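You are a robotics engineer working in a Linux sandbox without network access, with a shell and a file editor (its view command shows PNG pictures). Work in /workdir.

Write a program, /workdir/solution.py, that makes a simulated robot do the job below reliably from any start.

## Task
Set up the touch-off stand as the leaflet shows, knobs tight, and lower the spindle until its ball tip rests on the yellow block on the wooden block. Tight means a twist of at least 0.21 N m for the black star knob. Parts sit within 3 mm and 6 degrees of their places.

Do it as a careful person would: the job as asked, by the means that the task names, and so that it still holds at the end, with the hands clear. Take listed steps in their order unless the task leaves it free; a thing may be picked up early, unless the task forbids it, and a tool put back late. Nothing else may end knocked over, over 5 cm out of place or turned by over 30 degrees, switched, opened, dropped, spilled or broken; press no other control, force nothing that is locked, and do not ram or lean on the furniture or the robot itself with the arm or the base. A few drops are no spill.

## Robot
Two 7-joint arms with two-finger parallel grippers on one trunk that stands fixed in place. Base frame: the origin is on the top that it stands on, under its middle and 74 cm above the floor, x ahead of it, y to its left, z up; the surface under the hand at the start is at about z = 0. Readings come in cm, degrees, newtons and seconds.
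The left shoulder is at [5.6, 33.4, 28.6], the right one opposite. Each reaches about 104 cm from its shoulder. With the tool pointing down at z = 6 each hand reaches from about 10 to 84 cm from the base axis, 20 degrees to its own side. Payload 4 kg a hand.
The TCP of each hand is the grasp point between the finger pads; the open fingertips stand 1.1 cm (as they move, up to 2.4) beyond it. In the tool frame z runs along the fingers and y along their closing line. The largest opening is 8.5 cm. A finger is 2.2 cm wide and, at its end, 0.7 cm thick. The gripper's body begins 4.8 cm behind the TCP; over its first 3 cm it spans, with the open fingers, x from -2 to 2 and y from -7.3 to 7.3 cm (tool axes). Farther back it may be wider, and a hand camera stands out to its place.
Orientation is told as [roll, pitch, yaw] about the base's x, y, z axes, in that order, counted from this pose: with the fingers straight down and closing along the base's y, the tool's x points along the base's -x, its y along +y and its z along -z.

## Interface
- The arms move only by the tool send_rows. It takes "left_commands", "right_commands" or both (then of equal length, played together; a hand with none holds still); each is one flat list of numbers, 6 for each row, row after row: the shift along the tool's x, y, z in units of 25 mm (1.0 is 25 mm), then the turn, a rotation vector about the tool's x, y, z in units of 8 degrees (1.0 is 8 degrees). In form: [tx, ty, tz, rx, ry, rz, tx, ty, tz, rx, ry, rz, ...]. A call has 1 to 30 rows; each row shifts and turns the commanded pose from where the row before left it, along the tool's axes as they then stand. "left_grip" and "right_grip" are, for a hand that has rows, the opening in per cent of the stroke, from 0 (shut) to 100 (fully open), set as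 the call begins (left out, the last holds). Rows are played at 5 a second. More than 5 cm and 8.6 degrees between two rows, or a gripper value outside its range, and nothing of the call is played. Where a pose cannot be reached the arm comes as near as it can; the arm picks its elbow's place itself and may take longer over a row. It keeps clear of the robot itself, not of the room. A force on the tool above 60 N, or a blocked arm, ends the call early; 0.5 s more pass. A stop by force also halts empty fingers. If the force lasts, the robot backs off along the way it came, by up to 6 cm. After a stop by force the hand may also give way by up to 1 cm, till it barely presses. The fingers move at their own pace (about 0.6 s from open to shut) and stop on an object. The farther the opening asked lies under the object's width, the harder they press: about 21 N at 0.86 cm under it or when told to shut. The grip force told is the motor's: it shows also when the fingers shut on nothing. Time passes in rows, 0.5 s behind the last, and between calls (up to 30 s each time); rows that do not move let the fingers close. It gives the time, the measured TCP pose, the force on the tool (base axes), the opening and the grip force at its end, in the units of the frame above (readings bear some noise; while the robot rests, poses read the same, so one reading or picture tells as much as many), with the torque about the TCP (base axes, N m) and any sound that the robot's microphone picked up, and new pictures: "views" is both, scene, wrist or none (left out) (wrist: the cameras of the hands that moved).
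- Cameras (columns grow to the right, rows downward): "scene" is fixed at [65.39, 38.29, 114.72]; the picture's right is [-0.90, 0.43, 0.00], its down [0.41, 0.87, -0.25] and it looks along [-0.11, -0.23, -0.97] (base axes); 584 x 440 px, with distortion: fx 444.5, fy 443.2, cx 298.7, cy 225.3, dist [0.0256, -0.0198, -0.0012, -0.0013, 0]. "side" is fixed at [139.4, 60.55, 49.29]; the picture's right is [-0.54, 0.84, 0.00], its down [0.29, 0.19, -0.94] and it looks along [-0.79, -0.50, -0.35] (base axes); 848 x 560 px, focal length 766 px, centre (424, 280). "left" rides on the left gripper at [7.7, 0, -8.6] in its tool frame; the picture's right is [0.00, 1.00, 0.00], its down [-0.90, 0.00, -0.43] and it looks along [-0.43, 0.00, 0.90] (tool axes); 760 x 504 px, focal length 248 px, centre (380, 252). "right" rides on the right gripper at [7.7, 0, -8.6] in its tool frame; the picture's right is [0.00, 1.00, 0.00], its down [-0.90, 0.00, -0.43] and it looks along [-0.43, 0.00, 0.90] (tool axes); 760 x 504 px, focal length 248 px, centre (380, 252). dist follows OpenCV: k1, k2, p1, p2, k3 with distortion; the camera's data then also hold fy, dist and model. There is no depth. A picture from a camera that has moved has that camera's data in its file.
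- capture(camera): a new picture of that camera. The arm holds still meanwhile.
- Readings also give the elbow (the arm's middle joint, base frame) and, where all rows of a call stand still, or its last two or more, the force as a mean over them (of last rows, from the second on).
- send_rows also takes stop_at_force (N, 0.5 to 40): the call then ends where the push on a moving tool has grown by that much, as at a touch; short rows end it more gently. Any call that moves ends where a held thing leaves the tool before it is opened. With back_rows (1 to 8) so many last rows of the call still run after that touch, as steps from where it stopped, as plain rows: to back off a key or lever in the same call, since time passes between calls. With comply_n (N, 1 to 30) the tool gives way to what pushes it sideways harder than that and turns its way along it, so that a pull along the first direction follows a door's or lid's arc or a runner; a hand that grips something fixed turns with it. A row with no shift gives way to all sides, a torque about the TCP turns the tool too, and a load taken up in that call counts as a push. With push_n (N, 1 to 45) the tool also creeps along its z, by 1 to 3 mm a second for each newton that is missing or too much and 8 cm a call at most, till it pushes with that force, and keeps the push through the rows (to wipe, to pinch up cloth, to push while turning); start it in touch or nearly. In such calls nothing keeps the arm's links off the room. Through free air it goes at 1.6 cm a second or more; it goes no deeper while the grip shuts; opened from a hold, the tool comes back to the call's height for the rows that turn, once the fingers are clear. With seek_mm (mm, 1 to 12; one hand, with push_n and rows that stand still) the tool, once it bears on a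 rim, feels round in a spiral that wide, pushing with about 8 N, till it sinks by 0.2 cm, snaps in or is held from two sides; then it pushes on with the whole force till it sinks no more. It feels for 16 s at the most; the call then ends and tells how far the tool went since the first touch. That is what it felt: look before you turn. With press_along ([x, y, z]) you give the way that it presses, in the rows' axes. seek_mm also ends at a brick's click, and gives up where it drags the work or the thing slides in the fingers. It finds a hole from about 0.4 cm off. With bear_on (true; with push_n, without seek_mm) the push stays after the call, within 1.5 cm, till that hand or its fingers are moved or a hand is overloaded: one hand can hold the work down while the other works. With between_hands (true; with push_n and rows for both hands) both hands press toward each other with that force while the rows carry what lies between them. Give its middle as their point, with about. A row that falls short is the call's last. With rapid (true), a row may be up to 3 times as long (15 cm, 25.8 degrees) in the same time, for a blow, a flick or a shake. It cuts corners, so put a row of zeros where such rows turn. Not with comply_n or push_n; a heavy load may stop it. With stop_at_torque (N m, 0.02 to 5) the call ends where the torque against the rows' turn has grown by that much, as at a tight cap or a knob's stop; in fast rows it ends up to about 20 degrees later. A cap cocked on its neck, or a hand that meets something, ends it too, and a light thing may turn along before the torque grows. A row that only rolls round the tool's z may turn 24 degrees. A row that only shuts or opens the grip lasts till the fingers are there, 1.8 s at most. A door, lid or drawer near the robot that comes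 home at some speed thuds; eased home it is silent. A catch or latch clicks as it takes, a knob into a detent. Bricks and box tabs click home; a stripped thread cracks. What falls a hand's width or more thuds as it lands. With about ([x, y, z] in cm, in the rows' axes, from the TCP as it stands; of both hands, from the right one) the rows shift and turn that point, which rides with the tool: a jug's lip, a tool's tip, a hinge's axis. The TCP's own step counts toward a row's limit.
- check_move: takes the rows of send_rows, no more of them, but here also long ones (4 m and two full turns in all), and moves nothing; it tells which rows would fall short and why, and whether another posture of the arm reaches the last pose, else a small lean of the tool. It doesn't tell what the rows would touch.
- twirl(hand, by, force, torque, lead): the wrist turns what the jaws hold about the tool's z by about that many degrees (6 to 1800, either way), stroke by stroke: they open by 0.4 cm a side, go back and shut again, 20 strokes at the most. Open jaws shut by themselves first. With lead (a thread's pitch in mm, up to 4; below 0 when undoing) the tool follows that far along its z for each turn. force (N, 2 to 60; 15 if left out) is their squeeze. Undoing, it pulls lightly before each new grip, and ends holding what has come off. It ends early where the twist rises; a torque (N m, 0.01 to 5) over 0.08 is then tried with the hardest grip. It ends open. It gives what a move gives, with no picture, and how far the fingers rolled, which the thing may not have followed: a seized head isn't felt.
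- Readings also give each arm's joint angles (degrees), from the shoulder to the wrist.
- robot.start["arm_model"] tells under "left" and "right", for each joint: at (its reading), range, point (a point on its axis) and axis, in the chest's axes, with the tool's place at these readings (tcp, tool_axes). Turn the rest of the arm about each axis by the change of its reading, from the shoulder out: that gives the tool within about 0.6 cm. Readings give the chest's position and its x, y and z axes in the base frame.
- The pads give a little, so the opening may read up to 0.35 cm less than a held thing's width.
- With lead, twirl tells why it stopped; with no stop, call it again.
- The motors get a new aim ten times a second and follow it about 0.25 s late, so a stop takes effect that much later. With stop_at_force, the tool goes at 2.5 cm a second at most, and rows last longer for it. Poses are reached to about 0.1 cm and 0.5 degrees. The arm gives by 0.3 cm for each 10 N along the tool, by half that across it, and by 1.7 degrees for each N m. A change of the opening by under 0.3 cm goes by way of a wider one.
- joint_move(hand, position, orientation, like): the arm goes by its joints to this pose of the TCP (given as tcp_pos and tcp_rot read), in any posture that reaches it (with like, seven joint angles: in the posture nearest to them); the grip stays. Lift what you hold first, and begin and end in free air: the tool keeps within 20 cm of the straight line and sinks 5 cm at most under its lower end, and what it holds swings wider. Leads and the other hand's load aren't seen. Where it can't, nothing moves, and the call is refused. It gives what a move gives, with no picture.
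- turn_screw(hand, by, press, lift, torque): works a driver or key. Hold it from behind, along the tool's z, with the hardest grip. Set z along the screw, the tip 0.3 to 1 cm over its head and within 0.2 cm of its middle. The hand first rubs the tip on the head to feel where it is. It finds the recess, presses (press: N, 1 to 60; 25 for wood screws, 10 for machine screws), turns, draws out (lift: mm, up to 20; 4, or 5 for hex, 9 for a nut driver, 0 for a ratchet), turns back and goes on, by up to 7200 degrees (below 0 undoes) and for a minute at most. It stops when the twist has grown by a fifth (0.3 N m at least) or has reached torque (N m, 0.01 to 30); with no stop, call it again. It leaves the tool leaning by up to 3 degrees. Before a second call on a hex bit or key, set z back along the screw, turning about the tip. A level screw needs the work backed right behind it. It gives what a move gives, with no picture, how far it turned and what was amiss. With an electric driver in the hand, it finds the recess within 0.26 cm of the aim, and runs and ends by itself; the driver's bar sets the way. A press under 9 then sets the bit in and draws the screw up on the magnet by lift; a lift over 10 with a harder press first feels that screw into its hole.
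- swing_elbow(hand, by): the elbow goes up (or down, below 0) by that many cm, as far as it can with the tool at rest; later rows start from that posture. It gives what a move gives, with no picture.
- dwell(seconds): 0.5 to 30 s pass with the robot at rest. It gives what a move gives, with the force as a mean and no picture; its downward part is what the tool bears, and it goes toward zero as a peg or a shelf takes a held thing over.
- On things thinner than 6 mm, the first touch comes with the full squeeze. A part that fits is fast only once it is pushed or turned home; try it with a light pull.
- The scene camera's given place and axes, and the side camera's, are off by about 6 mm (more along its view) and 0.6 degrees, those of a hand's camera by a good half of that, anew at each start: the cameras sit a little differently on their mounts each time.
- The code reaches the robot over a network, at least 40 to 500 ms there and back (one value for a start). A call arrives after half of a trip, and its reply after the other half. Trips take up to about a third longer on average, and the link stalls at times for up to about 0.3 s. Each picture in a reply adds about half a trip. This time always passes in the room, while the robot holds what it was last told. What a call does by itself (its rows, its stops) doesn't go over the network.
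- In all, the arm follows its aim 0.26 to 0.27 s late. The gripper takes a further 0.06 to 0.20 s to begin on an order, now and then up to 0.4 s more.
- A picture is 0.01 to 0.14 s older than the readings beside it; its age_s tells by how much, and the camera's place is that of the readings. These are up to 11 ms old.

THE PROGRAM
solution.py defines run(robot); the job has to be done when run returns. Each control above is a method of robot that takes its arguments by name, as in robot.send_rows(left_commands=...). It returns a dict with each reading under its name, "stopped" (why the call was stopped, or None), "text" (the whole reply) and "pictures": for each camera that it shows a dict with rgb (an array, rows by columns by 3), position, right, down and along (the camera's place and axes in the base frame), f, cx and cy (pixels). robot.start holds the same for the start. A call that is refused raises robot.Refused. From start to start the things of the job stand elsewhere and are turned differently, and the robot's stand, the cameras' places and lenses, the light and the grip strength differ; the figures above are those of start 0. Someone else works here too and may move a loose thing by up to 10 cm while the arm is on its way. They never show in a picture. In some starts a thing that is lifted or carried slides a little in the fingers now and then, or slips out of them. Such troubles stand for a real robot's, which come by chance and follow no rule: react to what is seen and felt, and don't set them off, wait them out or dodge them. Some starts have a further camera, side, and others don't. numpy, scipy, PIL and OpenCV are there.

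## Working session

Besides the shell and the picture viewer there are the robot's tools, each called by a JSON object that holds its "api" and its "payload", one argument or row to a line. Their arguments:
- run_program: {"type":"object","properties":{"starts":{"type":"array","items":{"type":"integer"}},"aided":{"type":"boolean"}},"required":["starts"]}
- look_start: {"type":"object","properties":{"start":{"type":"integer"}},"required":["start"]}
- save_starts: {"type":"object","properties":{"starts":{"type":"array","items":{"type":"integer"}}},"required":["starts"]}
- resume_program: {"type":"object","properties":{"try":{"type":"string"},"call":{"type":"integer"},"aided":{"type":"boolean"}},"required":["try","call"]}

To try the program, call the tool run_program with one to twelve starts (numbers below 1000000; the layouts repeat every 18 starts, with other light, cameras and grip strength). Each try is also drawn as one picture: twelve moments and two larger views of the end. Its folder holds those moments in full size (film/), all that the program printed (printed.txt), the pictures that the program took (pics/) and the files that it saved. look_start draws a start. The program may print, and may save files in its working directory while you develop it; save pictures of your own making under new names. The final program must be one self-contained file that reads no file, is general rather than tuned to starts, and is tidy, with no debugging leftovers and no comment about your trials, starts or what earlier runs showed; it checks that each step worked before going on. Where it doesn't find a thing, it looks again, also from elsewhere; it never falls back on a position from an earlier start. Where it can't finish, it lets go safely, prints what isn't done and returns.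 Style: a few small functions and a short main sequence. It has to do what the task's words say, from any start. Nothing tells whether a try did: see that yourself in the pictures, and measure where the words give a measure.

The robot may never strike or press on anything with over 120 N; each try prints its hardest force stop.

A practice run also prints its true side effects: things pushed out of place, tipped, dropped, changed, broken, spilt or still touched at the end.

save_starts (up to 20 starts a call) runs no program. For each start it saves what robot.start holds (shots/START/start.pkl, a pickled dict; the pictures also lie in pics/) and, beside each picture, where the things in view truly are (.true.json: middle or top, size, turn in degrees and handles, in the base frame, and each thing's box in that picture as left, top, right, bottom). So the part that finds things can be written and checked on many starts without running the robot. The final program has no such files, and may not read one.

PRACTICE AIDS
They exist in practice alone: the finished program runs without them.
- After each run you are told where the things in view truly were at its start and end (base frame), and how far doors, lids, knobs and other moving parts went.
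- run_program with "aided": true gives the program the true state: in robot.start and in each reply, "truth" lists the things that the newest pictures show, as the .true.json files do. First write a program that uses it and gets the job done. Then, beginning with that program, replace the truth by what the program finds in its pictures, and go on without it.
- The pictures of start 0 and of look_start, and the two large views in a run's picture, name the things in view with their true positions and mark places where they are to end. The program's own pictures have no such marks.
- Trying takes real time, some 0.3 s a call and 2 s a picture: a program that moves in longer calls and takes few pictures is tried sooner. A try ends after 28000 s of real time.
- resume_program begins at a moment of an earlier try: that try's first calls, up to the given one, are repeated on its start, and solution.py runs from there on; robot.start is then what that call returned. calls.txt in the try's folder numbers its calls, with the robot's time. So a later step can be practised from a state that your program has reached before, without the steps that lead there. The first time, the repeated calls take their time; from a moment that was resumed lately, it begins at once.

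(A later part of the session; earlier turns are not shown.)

```bash
cd /workdir; cat src/f_plan.py src/g_move.py
```

```text
# ---------------------------------------------------------------- planning

HOVER = 8  # how far over its work the hand stops to look
PADS = ((0, 1.2, 0), (0, 0.85, 0.15), (0, 0.5, 0.5), (-0.6, 0.5, 1.5), (0.6, 0.5, 1.5))  # contact across, up a pad; cost


@dataclass
class Targets:
    """Poses that a part may be set down in, each with a cost."""
    part: Thing
    poses: np.ndarray
    costs: np.ndarray
    lean: float = 70
    rise: float = HOVER


def slant(up, lean):
    """The cost of a tool's attitude, from the upward parts of its axes."""
    angle = tilt(-up[..., 2])
    return np.where(angle <= lean, (angle / 35) ** 2 + (up[..., 1] / 0.25) ** 2, np.inf)


def crowding(gaps):
    """The cost of the gaps that balls leave on their way (steps, cases, balls)."""
    gaps = gaps.min(0)
    return np.where(gaps.min(1) > 0, 0.05 * np.exp(-gaps.clip(0) / 0.7).sum(1), np.inf)


def assess(room, arm, poses, balls, solids, rise):
    """For tool poses that are approached from straight above: their costs, and the postures at the height of rise."""
    column = shift(z=np.linspace(0, rise, int(rise / 2) + 1))[:, None] @ poses
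    joints = arm.postures(column[[0, -1]])
    costs = np.where(np.isnan(joints).any((0, 3)), np.inf, abs(SWIVELS) / 40)
    live = np.isfinite(costs).any(1)
    costs[live] += crowding(room.clearance(carried(column[:, live], balls), solids))[:, None]
    live = np.isfinite(costs)
    low, high = joints[:, live]
    slack = np.c_[LIMITS - abs(low), low[:, 3] - 14, abs(low[:, 5])]
    gaps, behind = room.clearance(arm.links(joints[:, live]), solids), (12 - arm.chain(high)[1][:, 0, 3]).clip(0)
    costs[live] += (10 * crowding(gaps) + np.exp(-slack / 8).sum(1) + abs(high - arm.joints).max(1) / 200 + behind / 3
                    + (high[:, 4] / 80) ** 2 + 9 * sum(abs(high - bad)[:, :6].max(1) < 20 for bad in arm.shunned))
    return costs.min(1), joints[1, np.arange(len(poses)), costs.argmin(1)]


def cheapest(room, arm, targets, grips, costs, balls):
    """Try pairs of a target and a grip, the likeliest first. Returns cost, target's and grip's index and posture."""
    guess = targets.costs[:, None] + costs + slant(np.einsum("ti,gij->tgj", targets.poses[:, 2], grips)[..., :3], targets.lean)
    order, stride = np.argsort(guess, None)[:np.isfinite(guess).sum()], 1.0
    solids = room.obstacles(arm, targets.part)
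    while len(order):
        t, g = np.unravel_index(order[:int(400 * stride):int(stride)], guess.shape)
        extra, joints = assess(room, arm, targets.poses[t] @ grips[g], balls, solids, targets.rise)
        best = (guess[t, g] + extra).argmin()
        if np.isfinite(extra[best]):
            return guess[t[best], g[best]] + extra[best], t[best], g[best], joints[best]
        order, stride = order[int(400 * stride):], stride * 1.4
    return np.inf, None, None, None


def seat(room, arm, part, spare=0):
    poses = room.stand.pose @ shift(z=part.fall) @ part.seat @ part.alike()
    return Targets(part, poses, np.zeros(len(poses)), part.lean + spare, max(HOVER, POST_TOP + 6.5 - part.seat[2, 3]))


def grips_at(part, frame, width):
    """Tool poses in the part's frame from which the pads can shut on one of its holds, and their costs."""
    flip, angle, pad = grid((0, 180), np.arange(0, 360, 7.5), range(len(PADS))).T
    across, depth, costs = np.array(PADS)[pad.astype(int)].T
    grips = frame @ turn("z", flip) @ turn("y", angle) @ shift(across, 0, depth - fingertip(width))
    pads = grid(np.linspace(-1.1, 1.1, 9), np.multiply(BOTH, width / 2 + 0.3), fingertip(width) - np.arange(0, 3.7, 0.25))
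    shuts = part.shape.distance(apply(grips, pads)).min(1) > 0.12
    return grips[shuts], costs[shuts]


def can_seat(room, arm, part):
    frame, width, _ = part.holds[0]
    balls = hand_balls(width, width + 1)
    return cheapest(room, arm, seat(room, arm, part), *grips_at(part, frame, width), balls)[0] < np.inf


def spot_costs(room, arm, part, spots):
    """How ill spots on the table suit a part: it needs room there, and to be in easy reach of an arm that can seat it."""
    seater = arm if can_seat(room, arm, part) else room.other(arm)
    now, later = (abs(norm((spots - each.shoulder)[:, :2], axis=1) - 52) for each in (arm, seater))
    beside, above = (room.space(spots + [0, 0, z], part) for z in (2, 16))
    edge = np.minimum(spots - room.table[0], room.table[1] - spots)[:, :2].min(1)
    return ((later / 14) ** 2 + (now - 20).clip(0) / 4 + (10 + part.shape.radius - beside).clip(0) / 3
            + (22 - above).clip(0) / 4 + ((22 - edge).clip(0) / 5) ** 2
            + 9 * sum(norm(spots - at, axis=1) < 6 for at in part.missed))


def free_places(room, arm, part):
    """Ways to lay a part on one of a few clear spots, as handily turned as may be."""
    spots = grid(*[np.arange(low + 9, high - 9, 3) for low, high in room.table.T[:2]], [0])
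    spots = spots[room.space(spots + [0, 0, 1], part) > part.shape.radius + 3]
    costs, chosen = spot_costs(room, arm, part, spots) + norm(spots - part.middle(), axis=1) / 40, []
    for index in np.argsort(costs)[:150]:
        if len(chosen) < 6 and all(norm(spots[index] - spots[k]) > 9 for k in chosen):
            chosen.append(index)
    at, yaw, rest, alike = grid(chosen, range(0, 360, 30), range(len(part.rests)), range(part.symmetry)).astype(int).T
    poses = shift(*spots[at].T) @ turn("z", yaw) @ part.rests[rest] @ part.alike()[alike]
    return Targets(part, poses, costs[at] + 12 * rest)


def choose_grip(room, part, aim, spare):
    """The best way to take a part so that it can go to one of the targets of aim: arm, grip and posture, or None."""
    best, aims = (np.inf, None), [(arm, aim(room, arm, part)) for arm in room.arms]
    for (frame, width, base), (arm, targets) in itertools.product(part.holds, aims):
        if base >= best[0]:
            break
        grip, (grips, costs) = Grip(None, width, min(STROKE, width + spare)), grips_at(part, frame, width)
        poses = part.pose @ part.alike()[:, None] @ grips
        picks, joints = slant(poses[..., 2, :3], 70), np.zeros(poses.shape[:2] + (7,))
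        usable = tilt(-targets.poses[:, 2] @ grips[:, :, 2].T).min(0, initial=180) <= targets.lean
        picks[(picks > 8) | ~usable] = np.inf
        live = np.isfinite(picks)
        extra, joints[live] = assess(room, arm, poses[live], grip.balls(), room.obstacles(arm), HOVER)
        shut = carried(poses[None, live], hand_balls(width, width))
        picks[live] += extra + crowding(room.clearance(shut, room.obstacles(arm, part))) / 4
        costs = costs + picks.min(0) + base + 9 * (not arm.calibrated)
        cost, _, g, _ = cheapest(room, arm, targets, grips, costs, grip.balls())
        if cost < best[0]:
            best = cost, (arm, replace(grip, pose=grips[g]), joints[picks[:, g].argmin(), g])
    return best[1]


def passable(arm, gap_of, start, end):
    """Whether the arm can swing straight from one posture to another."""
    joints = np.linspace(start, end, int(abs(end - start).max() / 1.5) + 3)
    path, gaps = arm.chain(joints)[2][:, :3, 3], gap_of(joints)
    run = np.r_[0, np.cumsum(norm(np.diff(path[:, :2], axis=0), axis=1))] / 4
    along = unit(path[-1] - path[0])
    aside = path - path[0] - ((path - path[0]) @ along).clip(0, norm(path[-1] - path[0]))[:, None] * along
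    return ((gaps > np.minimum(np.minimum(gaps[0] + run, gaps[-1] + run[-1] - run), 2) - 0.3).all()
            and norm(aside, axis=1).max() < 18 and path[:, 2].min() > min(path[0, 2], path[-1, 2]) - 4)


def route(room, arm, goal, barred):
    """Postures that lead the arm and its load to the goal, well clear of all things and by no barred swing."""
    balls, other = hand_balls(arm.opening, arm.opening), room.other(arm)
    if arm.part:
        balls = np.vstack([balls, carried(inv(arm.grip.pose), arm.part.shape.balls())])
    solids = room.solids(arm.part) + arm.solids(arm.joints)[:1] + other.solids(other.joints)

    def gap_of(joints):
        every = np.concatenate([carried(arm.chain(joints)[2], balls), arm.links(joints) - [0, 0, 0, 0, 1]], 1)
        return np.minimum(room.clearance(every, solids).min(1), every[:, :len(balls), 2].min(1) - 5)

    ends = np.array([arm.joints, goal])
    tools, steps = arm.chain(ends)[2], shift(z=np.array([5, 10, 16, 24]))[:, None]
    withdrawn = arm.postures(np.array([steps @ tools, tools @ inv(steps)])).reshape(-1, 7)
    between = ends[0] + RANDOM.random((300, 1)) * (ends[1] - ends[0]) - RANDOM.random((300, 1)) * [0, 35, 0, 0, 0, 0, 0]
    nodes = np.vstack([withdrawn, *ends + RANDOM.normal(0, 9, (30, 2, 7)),
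                       between + RANDOM.normal(0, 22, (300, 7)) * RANDOM.random((300, 1))])
    nodes = nodes[(abs(nodes) < LIMITS).all(1) & (nodes[:, 3] > 14)]
    nodes = np.vstack([ends, nodes[gap_of(nodes) > 2][:180]])
    change = abs(nodes[:, None] - nodes)
    times, cleared = change.max(2) + change.sum(2) / 10 + 30, set()
    for start, end in barred:
        times[np.ix_(abs(nodes - start).max(1) < 5, abs(nodes - end).max(1) < 5)] = np.inf
    for _ in range(500):
        came_from, way = dijkstra(times, indices=0, return_predecessors=True)[1], [1]
        while way[0] > 0:
            way.insert(0, came_from[way[0]])
        if way[0] < 0:
            break
        for hop in set(itertools.pairwise(way)) - cleared:
            if not passable(arm, gap_of, *nodes[list(hop)]):
                times[hop] = np.inf
                break
            cleared.add(hop)
        else:
            return nodes[way[1:]]
    return []


# ---------------------------------------------------------------- moving about and looking


def swing_arm(room, arm, goal):
    """Take an arm to a posture, by another way if the robot refuses one."""
    barred = []
    while len(barred) < 3 and len(way := route(room, arm, goal, barred)):
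        try:
            for posture in way:
                arm.swing_to(posture)
            return
        except Refusal:
            barred.append((arm.joints, posture))
    arm.shunned.append(goal)
    raise Trouble(f"the {arm.side} arm finds no way")


def park(room, arm):
    if norm((arm.pose - arm.chain(arm.parked())[2])[:3, 3]) > 5:
        swing_arm(room, arm, arm.parked())


def travel(room, arm, goal):
    park(room, room.other(arm))
    swing_arm(room, arm, goal)


@contextmanager
def dip(arm, opening):
    """However the work under the hand ends, the hand comes straight back up, open unless it holds a part."""
    height = arm.pose[2, 3]
    try:
        yield
    finally:
        if not arm.part:
            arm.fingers(opening)
        arm.slide(shift(z=height - arm.pose[2, 3]) @ arm.pose, stop_at_force=15)


def descend(arm, goal, stages, force):
    """Go down to a pose by stages (height over it, cm a row). Returns whether the hand met something."""
    return any(arm.slide(shift(z=height) @ goal, pace, stop_at_force=force) for height, pace in stages)


def look(room, arms, point, height, yaws=range(0, 360, 30)):
    """A view of a point from about that far above it, by whichever of the arms gets there best."""
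    x, y, yaw = grid((0, -7, 7), (0, -7, 7), yaws).T
    targets = Targets(None, shift(*point) @ shift(x, y) @ turn("z", yaw), np.hypot(x, y) / 7 + RANDOM.random(len(x)), rise=0)
    angle, farther = grid(range(120, 241, 15), (0, 10)).T
    tools = turn("y", angle) @ shift(z=-height - farther)
    costs = room.hidden((targets.poses[:, None] @ tools @ arms[0].mount)[..., :3, 3], point) + farther / 2
    plans = [(*cheapest(room, arm, targets, tools, costs, hand_balls(STROKE, STROKE)), arm) for arm in arms]
    cost, _, _, joints, arm = min(plans, key=itemgetter(0))
    if cost == np.inf:
        raise Trouble("a place is out of sight")
    travel(room, arm, joints)
    arm.fingers(STROKE)
    return room.view(arm.side)


def inspect(room, part):
    """Look at a part closely; it counts as lost if that cannot be done."""
    try:
        view = look(room, room.arms, part.middle(), 14)
    except Trouble:
        part.dismiss()
        raise
    study(room, part, view)


def fit_mount(stand, views):
    """The stand's pose and a change of the camera's mount that suit the views; the first and last face each other."""
    first, last = (Pattern(STAND, view, view.clear).settle(stand, FLAT * 2)[1] for view in (views[0], views[-1]))
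    stand = halfway(first, last)
    given, change = views[0].pose, inv(views[0].pose) @ stand @ inv(first) @ views[0].pose
    for reach in (0.8, 0.4):
        for view in views:
            view.pose = view.pose @ change
        stand, change, share = fit(STAND, stand, views, FLAT * 2, mount_slack=[0.3] * 3 + [0.5] * 3, reach=reach)
    if share < 0.65:
        raise Trouble("the pictures do not show the stand clearly")
    return stand, inv(given) @ views[0].pose @ change


def calibrate(room, arm):
    """Measure the stand and the mount of a hand's camera together, from three looks. Returns these views."""
    x, y, _ = room.stand.pose[:3, 3] - arm.shoulder
    yaws = np.degrees(np.arctan2(y, x)) + 180 - np.copysign(90, arm.joints[6]) * np.array([1, 0, -1])
    points = apply(room.stand.pose, grid((-9, 0, 9), [0], [0]))
    views = [look(room, [arm], point, 22, (yaw - 10, yaw, yaw + 10)) for point, yaw in zip(points, yaws)]
    stand, change = fit_mount(room.stand.pose, views)
    room.stand.pose = halfway(stand, room.stand.pose) if room.other(arm).calibrated else stand
    arm.mount, arm.calibrated = arm.mount @ change, True
    return views


def find_stand(room, pictures):
    """Find stand, leaflet and table in new pictures, or in the given ones. Returns the views."""
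    views = [room.view(camera, pictures.get(camera)) for camera in room.cameras]
    find(room, [room.stand], views)
    if room.stand.pose is not None:
        patterns = [Pattern(STAND, view, view.clear) for view in views]
        room.stand.pose = max(room.stand.pose @ room.stand.alike(),
                              key=lambda pose: sum(pattern.settle(pose, FLAT * 2)[0] for pattern in patterns))
        find_leaflet(room, views)
    if room.leaflet.pose is None:
        for arm in room.arms:
            arm.slide(shift(z=7) @ arm.pose, stop_at_force=8)
        raise Trouble("the stand and its leaflet are not in sight")
    measure_table(room, views)
    return views


def search(room, part):
    """Look for a part from more and more places, first around where it was lost."""
    spots = grid(*[np.linspace(low + 12, high - 12, int((high - low) / 28) + 1) for low, high in room.table.T[:2]], [0])
    first = room.stand.middle() if part.last is None else part.last
    views = [room.view(camera) for camera in room.cameras]
    find(room, room.parts, views, SURE)
    for spot in [first, *sorted(spots, key=lambda spot: norm(spot - first))]:
        if part.pose is None:
            with suppress(Trouble):
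                views.append(look(room, room.arms, spot * [1, 1, 0], 24))
                find(room, room.parts, views[::-1] if spot is first else views[-1:])
    if part.pose is None:
        for other in room.loose():
            other.lose()
        find(room, room.parts, views, FAINT)
        part.searches += 1
        raise Trouble(f"the {part.name} is hard to find")
```

```bash
cd /workdir; cat src/h_work.py; cat tmp/tail.py
```

```text
# ---------------------------------------------------------------- handling the parts

PITCH_MM, TWIST = 1.25, 0.3  # of the studs' thread; what the knobs are tightened to, in N m
NUDGES = (0, 0.14, -0.14)  # across the pads, for each go at a seat in one grip


def pick(room, arm, part, grip, posture):
    """Go over a part, look at it closely, and lift it."""
    roomy = room.clearance(carried(arm.chain(posture)[2], hand_balls(STROKE, STROKE)), room.obstacles(arm)).min() > 0.5
    hidden = room.hidden((arm.chain(posture)[2] @ arm.mount)[None, :3, 3], part.middle())[0] > 1
    if hidden:
        inspect(room, part)
    travel(room, arm, posture)
    if not hidden:
        arm.fingers(STROKE if roomy else grip.opening)
        study(room, part, room.view(arm.side))
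    goal = part.nearest(part.pose, arm.pose @ inv(grip.pose)) @ grip.pose
    off = step_of(inv(arm.pose) @ shift(z=HOVER) @ goal)
    cost, _ = assess(room, arm, goal[None], grip.balls(0.1), room.obstacles(arm), HOVER)
    if norm(off[:3]) > 2.5 or norm(off[3:]) > 15 or cost[0] == np.inf:
        raise Trouble(f"the {part.name} needs another grip")
    with dip(arm, grip.opening):
        arm.fingers(grip.opening)
        if descend(arm, goal, [(HOVER, 1), (1.5, 0.5), (0.6, 0.25), (0, 0.15)], 8):
            raise Trouble(f"the hand met something over the {part.name}")
        arm.fingers(0)
        if abs(arm.opening - grip.width) > 0.45:
            part.lose()
            raise Trouble(f"the fingers missed the {part.name}")
        arm.hold(part, grip, goal @ inv(grip.pose))


def gauge(room, arm):
    """Measure how the held part has slid between the pads: likeliest not at all, else down and about their line."""
    part, view = arm.part, room.view(arm.side, depth=20)
    pattern, pads = Pattern(part.shape, view, view.clear), arm.pose @ shift(z=fingertip(arm.grip.width) - 1)
    axes = arm.pose @ turn("y", np.degrees(np.arctan2(arm.pose[2, 0], arm.pose[2, 2])))
    spins, whirl = (part.alike()[:4], 8) if part.shape is KNOB else ([UPRIGHT], 0.3)
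    merit, spin = max(((refine(pattern, part.pose @ spin, np.r_[ASKEW[:5] / 50, whirl])[0], spin) for spin in spins), key=MERIT)
    found, trials = [(max(0.12, merit), part.pose)], [(0, 0, 0.3, 0.06), (0, 0.3, 0.3, 0.14)]
    if merit < FAINT:
        trials += [(angle, 0.5, 0.5, 0.14) for angle in range(-75, 76, 15)]
    for angle, aside, down, doubt in trials:
        guess, slack = pads @ turn("y", angle) @ inv(pads) @ part.pose @ spin, np.array([aside, 0.05, down, 0.3, 4, whirl])
        for start in (guess, pattern.settle(guess, 2 * slack, axes)[1]):
            merit, pose = refine(pattern, start, slack, axes)
            found.append((merit - doubt - 0.02 * (start is not guess), pose @ inv(spin)))
    arm.hold(part, arm.grip, max(found, key=MERIT)[1])


def carry(room, arm, targets, ease=0.15):
    """Carry the held part over the best of the targets. Returns that one, or None if none is in reach."""
    for _ in range(3):
        _, index, _, posture = cheapest(room, arm, targets, arm.grip.pose[None], 0, arm.grip.balls(ease))
        if index is None:
            return None
        travel(room, arm, posture)
        gauge(room, arm)
        tool = targets.poses[index] @ arm.grip.pose
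        cost, _ = assess(room, arm, tool[None], arm.grip.balls(ease), room.obstacles(arm), targets.rise)
        if cost[0] + slant(tool[2, :3], targets.lean + 5) < np.inf:
            return targets.poses[index]


def lower(arm, goal, entry):
    """Lower the held part to a pose and a little beyond. Returns whether it came to bear on something."""
    return descend(arm, goal @ arm.grip.pose, [(entry + 2, 0.8), (entry + 0.9, 0.3), (entry + 0.4, 0.15), (-0.9, 0.25)], 6)


def lay_down(room, arm):
    """Lay the held part on a clear spot of the table or, with none in reach, put it down where the hand is."""
    part = arm.part
    for ease in (0.15, 0.7):
        if (goal := carry(room, arm, free_places(room, arm, part), ease)) is not None:
            break
    else:
        goal = shift(z=-apply(part.pose, part.shape.points)[:, 2].min()) @ part.pose
    with dip(arm, arm.grip.opening):
        if lower(arm, goal, 0.5) and part.pose[2, 3] > goal[2, 3] + 1:
            part.missed.append(part.middle(goal))
            raise Trouble(f"something lies under the {part.name}")
        arm.part = None


def tighten(arm):
    """Screw down the knob between the fingers; one that binds early is undone again."""
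    turns = 0
    while turns < 8:
        stopped = arm.call("twirl", hand=arm.side, by=1080, lead=PITCH_MM, torque=TWIST, force=20)
        turns += arm.reply["fingers rolled"] / 360
        if stopped and turns > 4 and "torque asked for" in arm.reply["stopped"]:
            return
        if stopped:
            arm.call("twirl", hand=arm.side, by=-min(1800, 360 * turns + 90), lead=-PITCH_MM, force=20)
            break
    raise Trouble("the knob did not screw down")


def insert(room, arm, goal):
    """Lower the held part into its seat, feel that it is home, and let go."""
    def height():
        return part.pose[2, 3] - goal[2, 3]

    part = arm.part
    goal = shift(*NUDGES[part.jams] * np.cross(arm.pose[:3, 1], [0, 0, 1])) @ goal
    if part.shape is KNOB:
        goal = shift(*(part.middle(goal) - part.middle())) @ part.pose
    with dip(arm, arm.grip.opening):
        bears = lower(arm, goal, part.entry)
        if height() > part.play:
            gauge(room, arm)
        if part.play < height() < part.entry + 0.3 and part.shape in (WOOD, YELLOW, BRIDGE):
            arm.rows(np.zeros((3, 6)), push_n=8, seek_mm=4, press_along=(-arm.pose[2, :3]).tolist())
        if not bears or height() > part.play:
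            part.jams += 1
            raise Trouble(f"the {part.name} did not come home")
        arm.part = None
        if part.shape is KNOB:
            tighten(arm)


def shows_seated(room, part, view):
    """Whether a view shows the part in its seat."""
    goal = room.stand.pose @ part.seat
    pattern = Pattern(part.shape, view, room.mask(view, part, apply(goal, part.shape.points)[:, 2].max()))
    merit, pose = refine(pattern, goal, ASKEW / 3)
    return merit > FAINT and norm(part.middle(pose) - part.middle(goal)) < 0.3 and tilt(pose[2, 2]) < 4


def confirm(room, arm, part):
    """See that the part just let go is in its seat, with more looks if need be. A knob has shown it by coming tight."""
    part.pose = room.stand.pose @ part.seat
    part.seated = (part.shape is KNOB or shows_seated(room, part, room.view(arm.side))
                   or any(shows_seated(room, part, look(room, [arm], part.middle(), 14)) for _ in range(2)))
    if not part.seated:
        with suppress(Trouble):
            study(room, part, room.view(arm.side))
        raise Trouble(f"the {part.name} is not in its seat")


def fingertips(lean):
    """Poses of the shut hand that lean so much, with the fingertips just over the origin."""
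    return shift(z=0.4 + 1.15 * abs(np.sin(np.radians(lean)))) @ turn("y", lean) @ DOWN @ shift(z=-fingertip(0))


def rake(room, arm, posture, start, end):
    """Set the shut fingertips down at one pose, draw them to another, and ease off."""
    travel(room, arm, posture)
    with dip(arm, 0):
        arm.fingers(0)
        if descend(arm, start, [(HOVER, 1), (2, 0.5), (0, 0.25)], 6):
            raise Trouble("the fingertips met something on their way down")
        arm.slide(end, 0.6, stop_at_force=15)
        arm.slide(shift(*unit((start - end)[:3, 3])) @ arm.pose, 0.3)


def drag(room, bridge):
    """Draw the bridge nearer to an arm, with the fingertips in its hole."""
    arm = min(room.arms, key=lambda arm: norm(arm.shoulder - bridge.middle()))
    balls, solids = hand_balls(0, 0), room.obstacles(arm, bridge)
    lean, across = grid(range(-50, 51, 5), (-0.5, 0, 0.5)).T
    tools = shift(across) @ fingertips(lean)
    targets = Targets(None, shift(*bridge.middle()[:2]) @ turn("z", range(0, 360, 15)), np.zeros(24))
    cost, t, g, posture = cheapest(room, arm, targets, tools, 0, balls)
    if cost == np.inf:
        raise Trouble("the bridge is out of reach")
    start, upright = targets.poses[t] @ tools[[g, len(tools) // 2]]
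    pulls = grid(range(-24, 25, 2), range(-24, 25, 2), [0])
    ways = shift(*np.moveaxis(np.linspace(0, pulls, 12), -1, 0))
    gaps = room.clearance(carried(ways @ shift(z=1.5) @ bridge.pose, bridge.shape.balls()), solids).min((0, 2))
    costs = (norm((bridge.middle() + pulls - arm.shoulder)[:, :2], axis=1) - 64).clip(0) + norm(pulls, axis=1) / 4
    costs += np.where(gaps > 0, 0, np.inf) + assess(room, arm, ways[-1] @ upright, balls, solids, HOVER)[0]
    rake(room, arm, posture, start, ways[-1, costs.argmin()] @ upright)
    bridge.pose = shift(*(arm.pose - upright)[:2, 3]) @ bridge.pose


def shove(room, part):
    """Push a part a little way toward open ground."""
    points, balls, plans = apply(part.pose, part.shape.points[::5]), hand_balls(0, 0), []
    heading, reach = grid(range(0, 360, 15), (3, 7)).T
    ways = turn("z", heading)[:, :3, 0]
    behind = ((part.middle() - points) @ ways.T).max(0) + 1.7
    stages = np.linspace(-behind, reach + 1.7 - behind, 4)[..., None] * ways + [*part.middle()[:2], points[:, 2].min()]
    path = points + (np.linspace(0, reach, 6)[..., None] * ways + [0, 0, 0.3])[:, :, None]
    barred = np.where(room.space(path, part).min((0, 2)) < -0.3, np.inf, RANDOM.random(len(ways)))
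    yaw, lean, raised = grid(range(0, 360, 30), range(-60, 61, 20), (0, 1)).T
    tools = shift(z=raised) @ turn("z", yaw) @ fingertips(lean)
    for arm in room.arms:
        costs = barred + spot_costs(room, arm, part, part.middle() * [1, 1, 0] + reach[:, None] * ways)
        for way in np.argsort(costs)[:np.isfinite(costs).sum()]:
            poses = shift(*stages[:, way].T)[:, None] @ tools
            extra, postures = assess(room, arm, poses[0], balls, room.obstacles(arm), HOVER)
            for stage in poses[1:]:
                live = np.isfinite(extra)
                extra[live] += assess(room, arm, stage[live], balls, room.obstacles(arm, part), HOVER)[0] / 3
            best = (extra := extra + slant(tools[:, 2, :3], 70) + raised).argmin()
            if extra[best] < np.inf:
                plans.append((costs[way] + extra[best], arm, postures[best], *poses[[0, -1], best], reach[way] * ways[way]))
                break
    if not plans:
        part.dismiss()
        raise Trouble(f"the {part.name} cannot be got at as it lies")
    _, *plan, push = min(plans, key=itemgetter(0))
    rake(room, *plan)
    part.pose = shift(*push) @ part.pose
    part.lose()


def fetch(room, part, aims):
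    """Pick a part up for the first of the aims that some grip allows. Returns whether there is such a grip."""
    for aim, spare in itertools.product(aims, (1.8, 0.9)):
        if plan := choose_grip(room, part, aim, spare):
            arm, grip, posture = plan
            pick(room, arm, part, grip, posture)
            return True
    return False


def make_reachable(room, part):
    """For a part that no grip suits: look closer, then draw it nearer, take a neighbour away or push it clear."""
    inspect(room, part)
    points = apply(part.pose, part.shape.points)
    gaps = {other: other.shape.distance(apply(inv(other.pose), points)).min() for other in room.loose(part)}
    neighbours = [other for other in sorted(gaps, key=gaps.get) if gaps[other] < 6]
    if part.shape is BRIDGE and min(norm((arm.shoulder - part.middle())[:2]) for arm in room.arms) > 68:
        drag(room, part)
    elif not (fetch(room, part, (seat, free_places)) or any(fetch(room, other, [free_places]) for other in neighbours)):
        shove(room, part)


def set_in(room, arm, part):
    """Take the held part to its seat. Returns whether this grip allows that. One that slips there may fall home."""
    try:
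        if (goal := carry(room, arm, seat(room, arm, part, 5))) is None:
            return False
        insert(room, arm, goal)
    except Slip:
        if part.shape is KNOB or norm((part.last - room.stand.middle())[:2]) > 3:
            raise
    confirm(room, arm, part)
    return True


def advance(room, part):
    """Take the next step toward seating a part."""
    arm = next((arm for arm in room.arms if arm.part), None)
    on_plate = [other for other in room.loose(part)
                if (abs(apply(inv(room.stand.pose) @ other.pose, other.shape.points))[:, :2] < [13, 5.5]).all(1).any()]
    if arm:
        if not (arm.part is part and part.jams < len(NUDGES) and set_in(room, arm, part)):
            arm.part.jams = 0
            lay_down(room, arm)
    elif part.pose is None:
        search(room, part)
    elif not (any(fetch(room, other, [free_places]) for other in on_plate) or fetch(room, part, (seat, free_places))):
        make_reachable(room, part)


# ---------------------------------------------------------------- the job


def attempt(step, *arguments, tries=3):
    """Repeat a step until it works. Returns its result, or None."""
    for _ in range(tries):
        try:
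            return step(*arguments)
        except Trouble as trouble:
            print(trouble)


def take_stock(room):
    """Find the stand, measure it with both hands' cameras and find the parts. Returns whether that worked."""
    views = attempt(find_stand, room, room.robot.start["pictures"], tries=1) or attempt(find_stand, room, {})
    if views:
        arms = sorted(room.arms, key=lambda arm: -norm(arm.shoulder - room.stand.middle()))
        close = [view for arm in arms for view in attempt(calibrate, room, arm, tries=2) or []]
        if close:
            measure_leaflet(room, close)
            find(room, room.parts, close + views)
    return any(arm.calibrated for arm in room.arms)


def install(room, part):
    for _ in range(40):
        attempt(advance, room, part, tries=1)
        if part.seated or part.searches > 1:
            break
    return part.seated


def withdraw(room):
    """Lay down whatever is still held and take both hands clear."""
    for arm in room.arms:
        if arm.part:
            attempt(lay_down, room, arm)
    for arm in room.arms:
        attempt(park, room, arm)


def run(robot):
    room = Room(robot)
    if take_stock(room):
        all(install(room, part) for part in room.parts)
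    withdraw(room)
    undone = [part.name for part in room.parts if not part.seated]
    print("Not in place: " + ", ".join(undone) if undone else "The stand is set up and the spindle rests on the block.")


# ================= development tail
import pickle as _pickle, time as _time, traceback as _tb
np.set_printoptions(precision=2, suppress=True, linewidth=200)
_LOG = []; _CAP = [800, 2600]
class _Rec:
    def __init__(s, robot):
        s.r, s.start, s.Refused, s.clock, s.t0, s.truth = robot, robot.start, robot.Refused, 0, _time.time(), robot.start.get("truth")
        _LOG.append(("start", {}, s.strip(robot.start)))
    def strip(s, r):
        return {**r, "pictures": {c: {k: v for k, v in p.items() if k != "rgb"} for c, p in r.get("pictures", {}).items()}}
    def __getattr__(s, name):
        def f(**k):
            if len(_LOG) > _CAP[0] or s.clock > _CAP[1]: raise RuntimeError('development cap')
            try: r = getattr(s.r, name)(**k)
            except s.Refused as e:
                _LOG.append((name, k, str(e))); print("      REFUSED", len(_LOG) - 1, name, e); raise
            _LOG.append((name, k, s.strip(r))); s.clock = r.get("clock", s.clock); s.truth = r.get("truth") or s.truth
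            h = k.get("hand") or ("left" if "left_commands" in k else "right")
            odd = [l for l in r.get("text", "").split("\n") if "sound" in l or "heard" in l]
            if name == "twirl": print("      twirl", len(_LOG) - 1, r.get("fingers rolled"), r.get("strokes"), r["stopped"], r[h + "_tcp_pos"], r[h + "_joint angles"], odd)
            elif r.get("stopped") or odd: print("      stop", len(_LOG) - 1, name, r.get("stopped", "")and r["stopped"][:70], r.get(h + "_tcp_pos"), r.get(h + "_contact_force"), r.get(h + "_moment"), odd)
            if name == "joint_move" and not r["stopped"]:
                d = abs(np.array(r[h + "_joint angles"]) - k["like"]).max()
                if d > 8: print("      posture differs", len(_LOG) - 1, np.round(k["like"]), r[h + "_joint angles"])
            return r
        return f
_R = [None]
def _say(*a): print(f"  [{len(_LOG) - 1} t{_R[0].clock:.0f}/{_time.time() - _R[0].t0:.0f}]", *a, flush=True)
def _true(part):
    key = {"wooden block": "wood", "yellow block": "yellow"}.get(part.name, part.name.split()[-1])
    ts = [t for t in _R[0].truth or [] if key in t["name"]]
    if not ts or part.pose is None: return ""
    t = min(ts, key=lambda t: norm(part.middle() - t["centre"]))
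    return f"err {part.middle() - t['centre']} true tilt {t['tilt']}"
def _wrap(name, after):
    f = globals()[name]
    def g(*a, **k):
        pre = a[1].grip.pose if name == "gauge" else None
        r = f(*a, **k); after(r, *a, **({"pre": pre} if name == "gauge" else {})); return r
    globals()[name] = g
_M = []
_wrap("refine", lambda r, *a: _M.append(r))
def _top(n): return " ".join(f"{m:.2f}" for m, _ in _M[-n:])
_wrap("calibrate", lambda r, room, arm: _say("calibrated", arm.side, step_of(room.stand.pose).round(3).tolist(), step_of(arm.mount)))
_wrap("take_stock", lambda r, room: _say("stock", room.table.tolist(), [(p.name[:4], None if p.pose is None else p.middle().round(1).tolist()) for p in room.parts + [room.leaflet]]) or [_say("   ", p.name, _true(p)) for p in room.parts])
_wrap("recognise", lambda r, room, part, view, thorough: thorough and _say("recognise", part.name, f"merit {r[0]:.2f} shown {r[2]:.2f} moved", part.middle(r[1]) - part.middle(), f"tilt {tilt(r[1][2, 2]):.0f}"))
_wrap("study", lambda r, room, part, view: _say("study", part.name, part.middle(), _true(part)))
_wrap("measure_leaflet", lambda r, room, views: _say("leaflet", apply(room.leaflet.pose, np.array([[0, 0, 0.]]))[0] + 2.18 * unit(room.leaflet.pose[:3, 1] * [1, 1, 0]), np.degrees(np.arctan2(*room.leaflet.pose[1::-1, 0])).round(1), [(t["centre"], t["yaw"]) for t in _R[0].start.get("truth") or [] if "leaflet" in t["name"]]))
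_wrap("pick", lambda r, room, arm, part, grip, q: _say("picked", part.name, arm.side, f"tilt {tilt(-arm.pose[2, 2]):.0f} width {arm.opening} off", step_of(inv(grip.pose) @ arm.grip.pose)))
_wrap("gauge", lambda r, room, arm, pre: _say("gauge", _top(5), "slid", apply(inv(arm.grip.pose), arm.part.shape.middle[None])[0] - apply(inv(pre), arm.part.shape.middle[None])[0], f"ry {step_of(inv(arm.grip.pose) @ pre)[4]:.1f}", _true(arm.part)))
_wrap("lower", lambda r, arm, goal, entry: _say("lowered", f"{r} off", step_of(inv(goal) @ arm.part.pose), f"tool tilt {tilt(-arm.pose[2, 2]):.0f}"))
_wrap("shows_seated", lambda r, room, part, view: _say("seated?", part.name, r, _top(1), step_of(inv(room.stand.pose @ part.seat) @ _M[-1][1]), _true(part)))
for _n in ("drag", "shove", "make_reachable"): _wrap(_n, lambda r, *a, _n=_n: _say(_n, "done"))
_wrap("lay_down", lambda r, room, arm: _say("laid down"))
_wrap("search", lambda r, room, part: _say("found", part.name, part.middle(), f"tilt {tilt(part.pose[2, 2]):.0f}", _true(part)))
_wrap("install", lambda r, room, part: _say("== installed", part.name, r, f"cpu {_time.process_time():.0f}"))
#CHAOS
_run = run
def run(robot):
    _R[0] = _Rec(robot); _say("begin", _time.strftime("%H:%M:%S"), list(robot.start["pictures"]))
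    try: _run(_R[0])
    except Exception: _tb.print_exc(); print(_tb.format_exc())
    finally: _say("end", _time.strftime("%H:%M:%S")); _pickle.dump(_LOG, open("log.pkl", "wb"))
```

```bash
cd /workdir; cat runs/012_start109/printed.txt | cut -c1-260 | sed -n 1,110p; cat tmp/t52.py
```

```text
  [0 t0/0] begin 12:20:55 ['scene', 'right', 'left', 'side']
  [10 t24/32] calibrated right [50.001, 9.504, -0.0, 0.0, 0.0, 179.795] [  7.66  -0.03  -8.66 -20.03 -19.5   88.06]
  [21 t44/53] calibrated left [50.005, 9.502, -0.0, 0.0, 0.0, 179.887] [  7.31  -0.21  -8.08 -19.79 -20.23  88.67]
  [21 t44/58] leaflet [ 54.72 -19.36  13.47] -175.3 []
  [21 t44/90] stock [[-14.0, -42.0, 0.0], [117.20199999999932, 43.0, 0.0]] [('wood', [68.0, 20.1, 2.0]), ('yell', [83.3, 27.0, 1.2]), ('brid', [85.3, 0.1, 0.8]), ('firs', [16.7, 4.4, 1.1]), ('seco', [23.6, 22.7, 1.1]), ('bush', [20.7, -10.7, 1.5]), ('spin', [4
  [21 t44/90]     wooden block 
  [21 t44/90]     yellow block 
  [21 t44/90]     bridge 
  [21 t44/90]     first knob 
  [21 t44/90]     second knob 
  [21 t44/90]     bushing 
  [21 t44/90]     spindle 
  [24 t69/112] recognise spindle merit 0.79 shown 1.00 moved [ 0.05 -0.06  0.  ] tilt 90
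  [24 t69/112] study spindle [48.79  7.25  3.22] 
  [31 t84/125] picked spindle left tilt 8 width 3.66 off [ 0.03  0.   -0.07  0.    0.1   0.  ]
  [33 t86/131] gauge 0.69 0.43 0.50 0.44 0.48 slid [0.15 0.   1.16] ry 12.9 
      stop 37 send_rows stopped in row 6 (left hand): the force on the tool changed by as much [51.97, 31.91, 3.46] [-0.4, 0.0, -3.9] [0.17, 0.0, -0.02] []
  [37 t96/142] lowered True off [ 0.04  0.05 -0.03  0.43 -0.18  0.19] tool tilt 21
  [39 t101/147] laid down
  [42 t105/153] recognise wooden block merit 0.84 shown 0.94 moved [0.01 0.04 0.  ] tilt 0
  [42 t105/153] study wooden block [68.   20.12  2.05] 
  [49 t119/166] picked wooden block left tilt 7 width 5.38 off [-0.02 -0.    0.01  0.   -0.1   0.  ]
  [52 t124/174] gauge 0.76 0.82 0.82 0.81 0.81 slid [0. 0. 0.] ry 0.0 
      stop 56 send_rows stopped in row 10 (left hand): the force on the tool changed by as muc [49.83, 9.5, 5.46] [0.1, 0.3, 1.0] [0.02, 0.04, 0.05] []
  [56 t136/188] lowered True off [-0.   -0.   -0.   -0.    0.    0.11] tool tilt 7
  [59 t144/196] seated? wooden block True 0.78 [ 0.11 -0.01 -0.03  0.08 -0.57 -0.55] 
  [59 t144/196] == installed wooden block True cpu 29
  [62 t149/202] recognise yellow block merit 0.90 shown 1.00 moved [-0.07 -0.01  0.  ] tilt 0
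  [62 t149/202] study yellow block [83.3  27.07  1.2 ] 
  [69 t164/215] picked yellow block left tilt 15 width 5.96 off [ 0.07 -0.   -0.03 -0.   -0.    0.  ]
  [72 t170/224] gauge 0.80 0.82 0.82 0.84 0.83 slid [-0.  0. -0.] ry 0.0 
      stop 76 send_rows stopped in row 7 (left hand): the force on the tool changed by as much [50.04, 9.83, 7.94] [-0.4, 0.1, -0.4] [0.0, 0.01, -0.01] []
  [76 t180/236] lowered True off [ 0.04  0.04  0.03 -0.4  -0.1   0.19] tool tilt 15
  [79 t187/243] seated? yellow block True 0.78 [-0.04  0.01  0.11  0.6  -0.14  0.19] 
  [79 t187/243] == installed yellow block True cpu 30
  [83 t197/252] recognise bridge merit 0.83 shown 1.00 moved [0.11 0.06 0.  ] tilt 0
  [83 t197/252] study bridge [85.45  0.15  0.8 ] 
  [94 t229/285] drag done
  [94 t229/285] make_reachable done
  [97 t234/292] recognise bridge merit 0.94 shown 1.00 moved [-0.03 -0.21  0.  ] tilt 0
  [97 t234/292] study bridge [68.17  9.49  0.8 ] 
  [104 t249/310] picked bridge left tilt 0 width 5.4 off [ 0.05  0.    0.04  0.   -0.2   0.  ]
  [107 t254/320] gauge 0.76 0.85 0.86 0.85 0.86 slid [-0.   -0.   -0.06] ry 0.0 
      stop 111 send_rows stopped in row 15 (left hand): the force on the tool changed by as muc [50.07, 9.48, 14.24] [0.6, 0.0, -1.0] [-0.01, 0.39, -0.14] []
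  [111 t263/330] lowered True off [ 0.03 -0.02  0.05 -0.   -0.21 -0.09] tool tilt 0
  [114 t268/336] seated? bridge True 0.86 [-0.02  0.07  0.    0.   -0.08 -0.05] 
  [114 t268/336] == installed bridge True cpu 33
  [117 t272/342] recognise first knob merit 0.70 shown 1.00 moved [-0.02 -0.13  0.  ] tilt 0
  [117 t272/342] study first knob [16.67  4.28  1.15] 
  [124 t287/356] picked first knob left tilt 0 width 2.99 off [-0.04  0.    0.06  0.    0.    0.  ]
  [126 t290/362] gauge 0.53 0.63 0.64 0.64 0.63 slid [-0.  0.  0.] ry 0.0 
      stop 130 send_rows stopped in row 7 (left hand): the force on the tool changed by as much [58.78, 9.56, 17.11] [0.1, -1.5, -3.7] [0.13, -0.08, -0.01] []
  [130 t298/370] lowered True off [ 0.05  0.01  0.01  0.   -0.4   0.1 ] tool tilt 0
      twirl 131 130.0 2 the grip shut on nothing [58.73, 9.8, 18.21] [27.3, 41.9, 7.7, 68.3, -5.9, 70.4, 5.2] []
      twirl 132 0.0 0 the jaws are shut, and hold nothing [58.73, 9.8, 18.21] [27.3, 41.9, 7.7, 68.3, -5.9, 70.4, 5.2] []
the knob did not screw down
  [137 t329/401] recognise first knob merit 0.63 shown 0.92 moved [ 0.07  0.01 -0.76] tilt 0
  [137 t329/401] study first knob [58.85  9.53 14.55] 
      stop 144 send_rows stopped in row 1 (left hand): the force on the tool changed by as much [58.78, 9.54, 16.72] [-1.1, 0.2, 0.1] [-0.01, -0.01, -0.05] []
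  [144 t341/412] picked first knob left tilt 0 width 3.21 off [-0.07  0.    0.04  0.   -0.3   0.  ]
  [146 t342/415] gauge 0.54 0.69 0.59 0.71 0.58 slid [-0.01  0.   -0.05] ry 2.9 
      stop 147 send_rows stopped in row 2 (left hand): the arm was blocked; the commanded pose  [58.82, 9.54, 16.78] [-0.1, -0.5, 0.4] [0.0, -0.21, -0.06] []
  [147 t344/417] lowered True off [ 0.11 -0.01 -0.3  -0.1  -0.   -0.11] tool tilt 6
      twirl 148 880.0 6 None [58.93, 9.44, 16.34] [7.6, 53.6, -40.7, 59.4, 31.2, 82.5, 162.8] []
      twirl 149 501.0 5 the twist at the wrist rose to the torque asked for [58.88, 9.45, 16.14] [12.3, 50.7, -27.8, 60.2, 21.5, 79.4, 106.6] []
      twirl 150 -841.0 6 None [58.89, 9.46, 16.35] [39.6, 50.6, 37.1, 61.5, -27.7, 81.8, -164.0] []
the knob did not screw down
  [155 t544/599] recognise first knob merit 0.67 shown 0.91 moved [ 0.12 -0.2  -0.46] tilt 0
  [155 t544/599] study first knob [58.84  9.38 14.55] 
      stop 162 send_rows stopped in row 1 (left hand): the force on the tool changed by as much [58.8, 9.49, 16.44] [2.2, -0.3, -0.2] [-0.06, 0.2, -0.02] []
  [162 t556/603] picked first knob left tilt 0 width 2.99 off [ 0.09  0.   -0.02 -0.   -0.   -0.  ]
      stop 163 joint_move stopped (left hand): the arm was blocked; the commanded pose is now th [58.9, 9.5, 16.56] [1.6, -0.1, 0.1] [-0.01, -0.08, -0.03] []
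the left arm met something on its way
      stop 164 joint_move stopped (left hand): the arm was blocked; the commanded pose is now th [58.91, 9.51, 16.59] [-0.4, -0.2, -1.3] [-0.02, -0.16, 0.02] []
the left arm met something on its way
      stop 165 joint_move stopped (left hand): the arm was blocked; the commanded pose is now th [58.9, 9.52, 16.6] [-0.9, 0.2, 0.8] [0.0, -0.1, -0.01] []
the left arm met something on its way
      stop 166 joint_move stopped (left hand): the arm was blocked; the commanded pose is now th [58.9, 9.52, 16.63] [0.8, -0.7, -2.0] [-0.06, -0.13, -0.02] []
the left arm met something on its way
      stop 167 joint_move stopped (left hand): the arm was blocked; the commanded pose is now th [58.9, 9.53, 16.65] [-3.1, 1.7, 2.4] [-0.03, -0.45, -0.01] []
the left arm met something on its way
      stop 168 joint_move stopped (left hand): the arm was blocked; the commanded pose is now th [58.9, 9.52, 16.68] [-2.4, 0.8, 0.5] [-0.09, -0.8, -0.01] []
the left arm met something on its way
      stop 169 joint_move stopped (left hand): the arm was blocked; the commanded pose is now th [58.9, 9.52, 16.71] [-0.5, -0.2, -1.2] [-0.05, -0.26, 0.04] []
the left arm met something on its way
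      stop 170 joint_move stopped (left hand): the arm was blocked; the commanded pose is now th [58.89, 9.51, 16.74] [-1.2, -0.8, -2.5] [-0.07, -0.34, 0.04] []
the left arm met something on its way
      stop 171 joint_move stopped (left hand): the arm was blocked; the commanded pose is now th [58.89, 9.52, 16.77] [-0.4, 0.6, -3.4] [-0.01, -0.15, 0.02] []
the left arm met something on its way
      stop 172 joint_move stopped (left hand): the arm was blocked; the commanded pose is now th [58.9, 9.53, 16.81] [-2.3, -0.7, 0.7] [-0.03, -0.22, -0.03] []
the left arm met something on its way
      stop 173 joint_move stopped (left hand): the arm was blocked; the commanded pose is now th [58.9, 9.53, 16.84] [-3.9, 2.4, -0.4] [-0.09, -0.72, -0.02] []
the left arm met something on its way
      stop 174 joint_move stopped (left hand): the arm was blocked; the commanded pose is now th [58.89, 9.54, 16.86] [-2.4, 0.3, -0.2] [0.01, -0.11, -0.01] []
the left arm met something on its way
      stop 175 joint_move stopped (left hand): the arm was blocked; the commanded pose is now th [58.92, 9.56, 16.91] [0.2, 0.1, -2.4] [0.02, -0.07, 0.02] []
the left arm met something on its way
  [177 t578/618] gauge 0.47 0.63 0.60 0.61 0.54 slid [-0.01 -0.    0.13] ry -0.6 
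      stop 178 send_rows stopped in row 2 (left hand): the arm was blocked; the commanded pose  [58.92, 9.55, 16.95] [-0.6, 0.3, -2.8] [-0.02, -0.11, 0.0] []
  [178 t579/619] lowered True off [ 0.04 -0.01 -0.36 -0.3  -0.1   0.  ] tool tilt 5
      twirl 179 801.0 6 the twist at the wrist rose to the torque asked for [58.86, 9.4, 16.56] [10.1, 51.1, -33.2, 60.6, 25.5, 79.9, 100.5] []
      twirl 180 -830.0 5 None [58.96, 9.44, 16.84] [38.5, 49.5, 33.8, 61.6, -24.9, 80.9, -158.1] []
the knob did not screw down
  [186 t712/697] recognise first knob merit 0.74 shown 0.93 moved [-0.01  0.06  0.  ] tilt 4
  [186 t712/697] study first knob [58.77  9.6  14.94] 
      stop 193 send_rows stopped in row 1 (left hand): the force on the tool changed by as much [58.88, 9.57, 16.83] [0.1, 0.0, 0.2] [0.05, 0.02, -0.01] []
  [193 t724/702] picked first knob left tilt 4 width 3.26 off [ 0.04  0.   -0.03  0.    0.38 -0.  ]
  [195 t725/704] gauge 0.58 0.62 0.48 0.64 0.56 slid [0. 0. 0.] ry -0.0 
      stop 196 send_rows stopped in row 2 (left hand): the force on the tool changed by as much [58.87, 9.64, 16.87] [-0.1, 0.8, -0.5] [0.05, -0.08, 0.0] []
  [196 t727/706] lowered True off [ 0.2   0.   -0.33 -0.2  -0.   -0.  ] tool tilt 6
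exec(open('/workdir/tmp/dev.py').read())
def show(name,ks,text=False):
    g=Log(name)
    for k in ks:
        n,a,r=g.L[k]
        if isinstance(r,str) or 'left_tcp_pos' not in r: print(k,n,a); continue
        h=a.get('hand') or ('left' if 'left_commands' in a else 'right')
        print(k,n,{x:y for x,y in a.items() if 'commands' not in x and x not in('like','position','orientation','hand')},f"t{r['clock']}",r[h+'_tcp_pos'],r[h+'_tcp_rot'],'w',r[h+'_grip_width'],r[h+'_gripper_force'],'F',r[h+'_contact_force'],'M',r[h+'_moment'],(r['stopped'] or '')[:60])
        if text and n=='twirl': print('      ',[l for l in r['text'].split('\n') if not l.startswith(('left','right','chest','clock'))])
if __name__=='__main__':
    show('012_start109',range(122,151),True); print(); show('012_start100',range(133,150),True); print(); show('012_start100',range(110,121),True)
```

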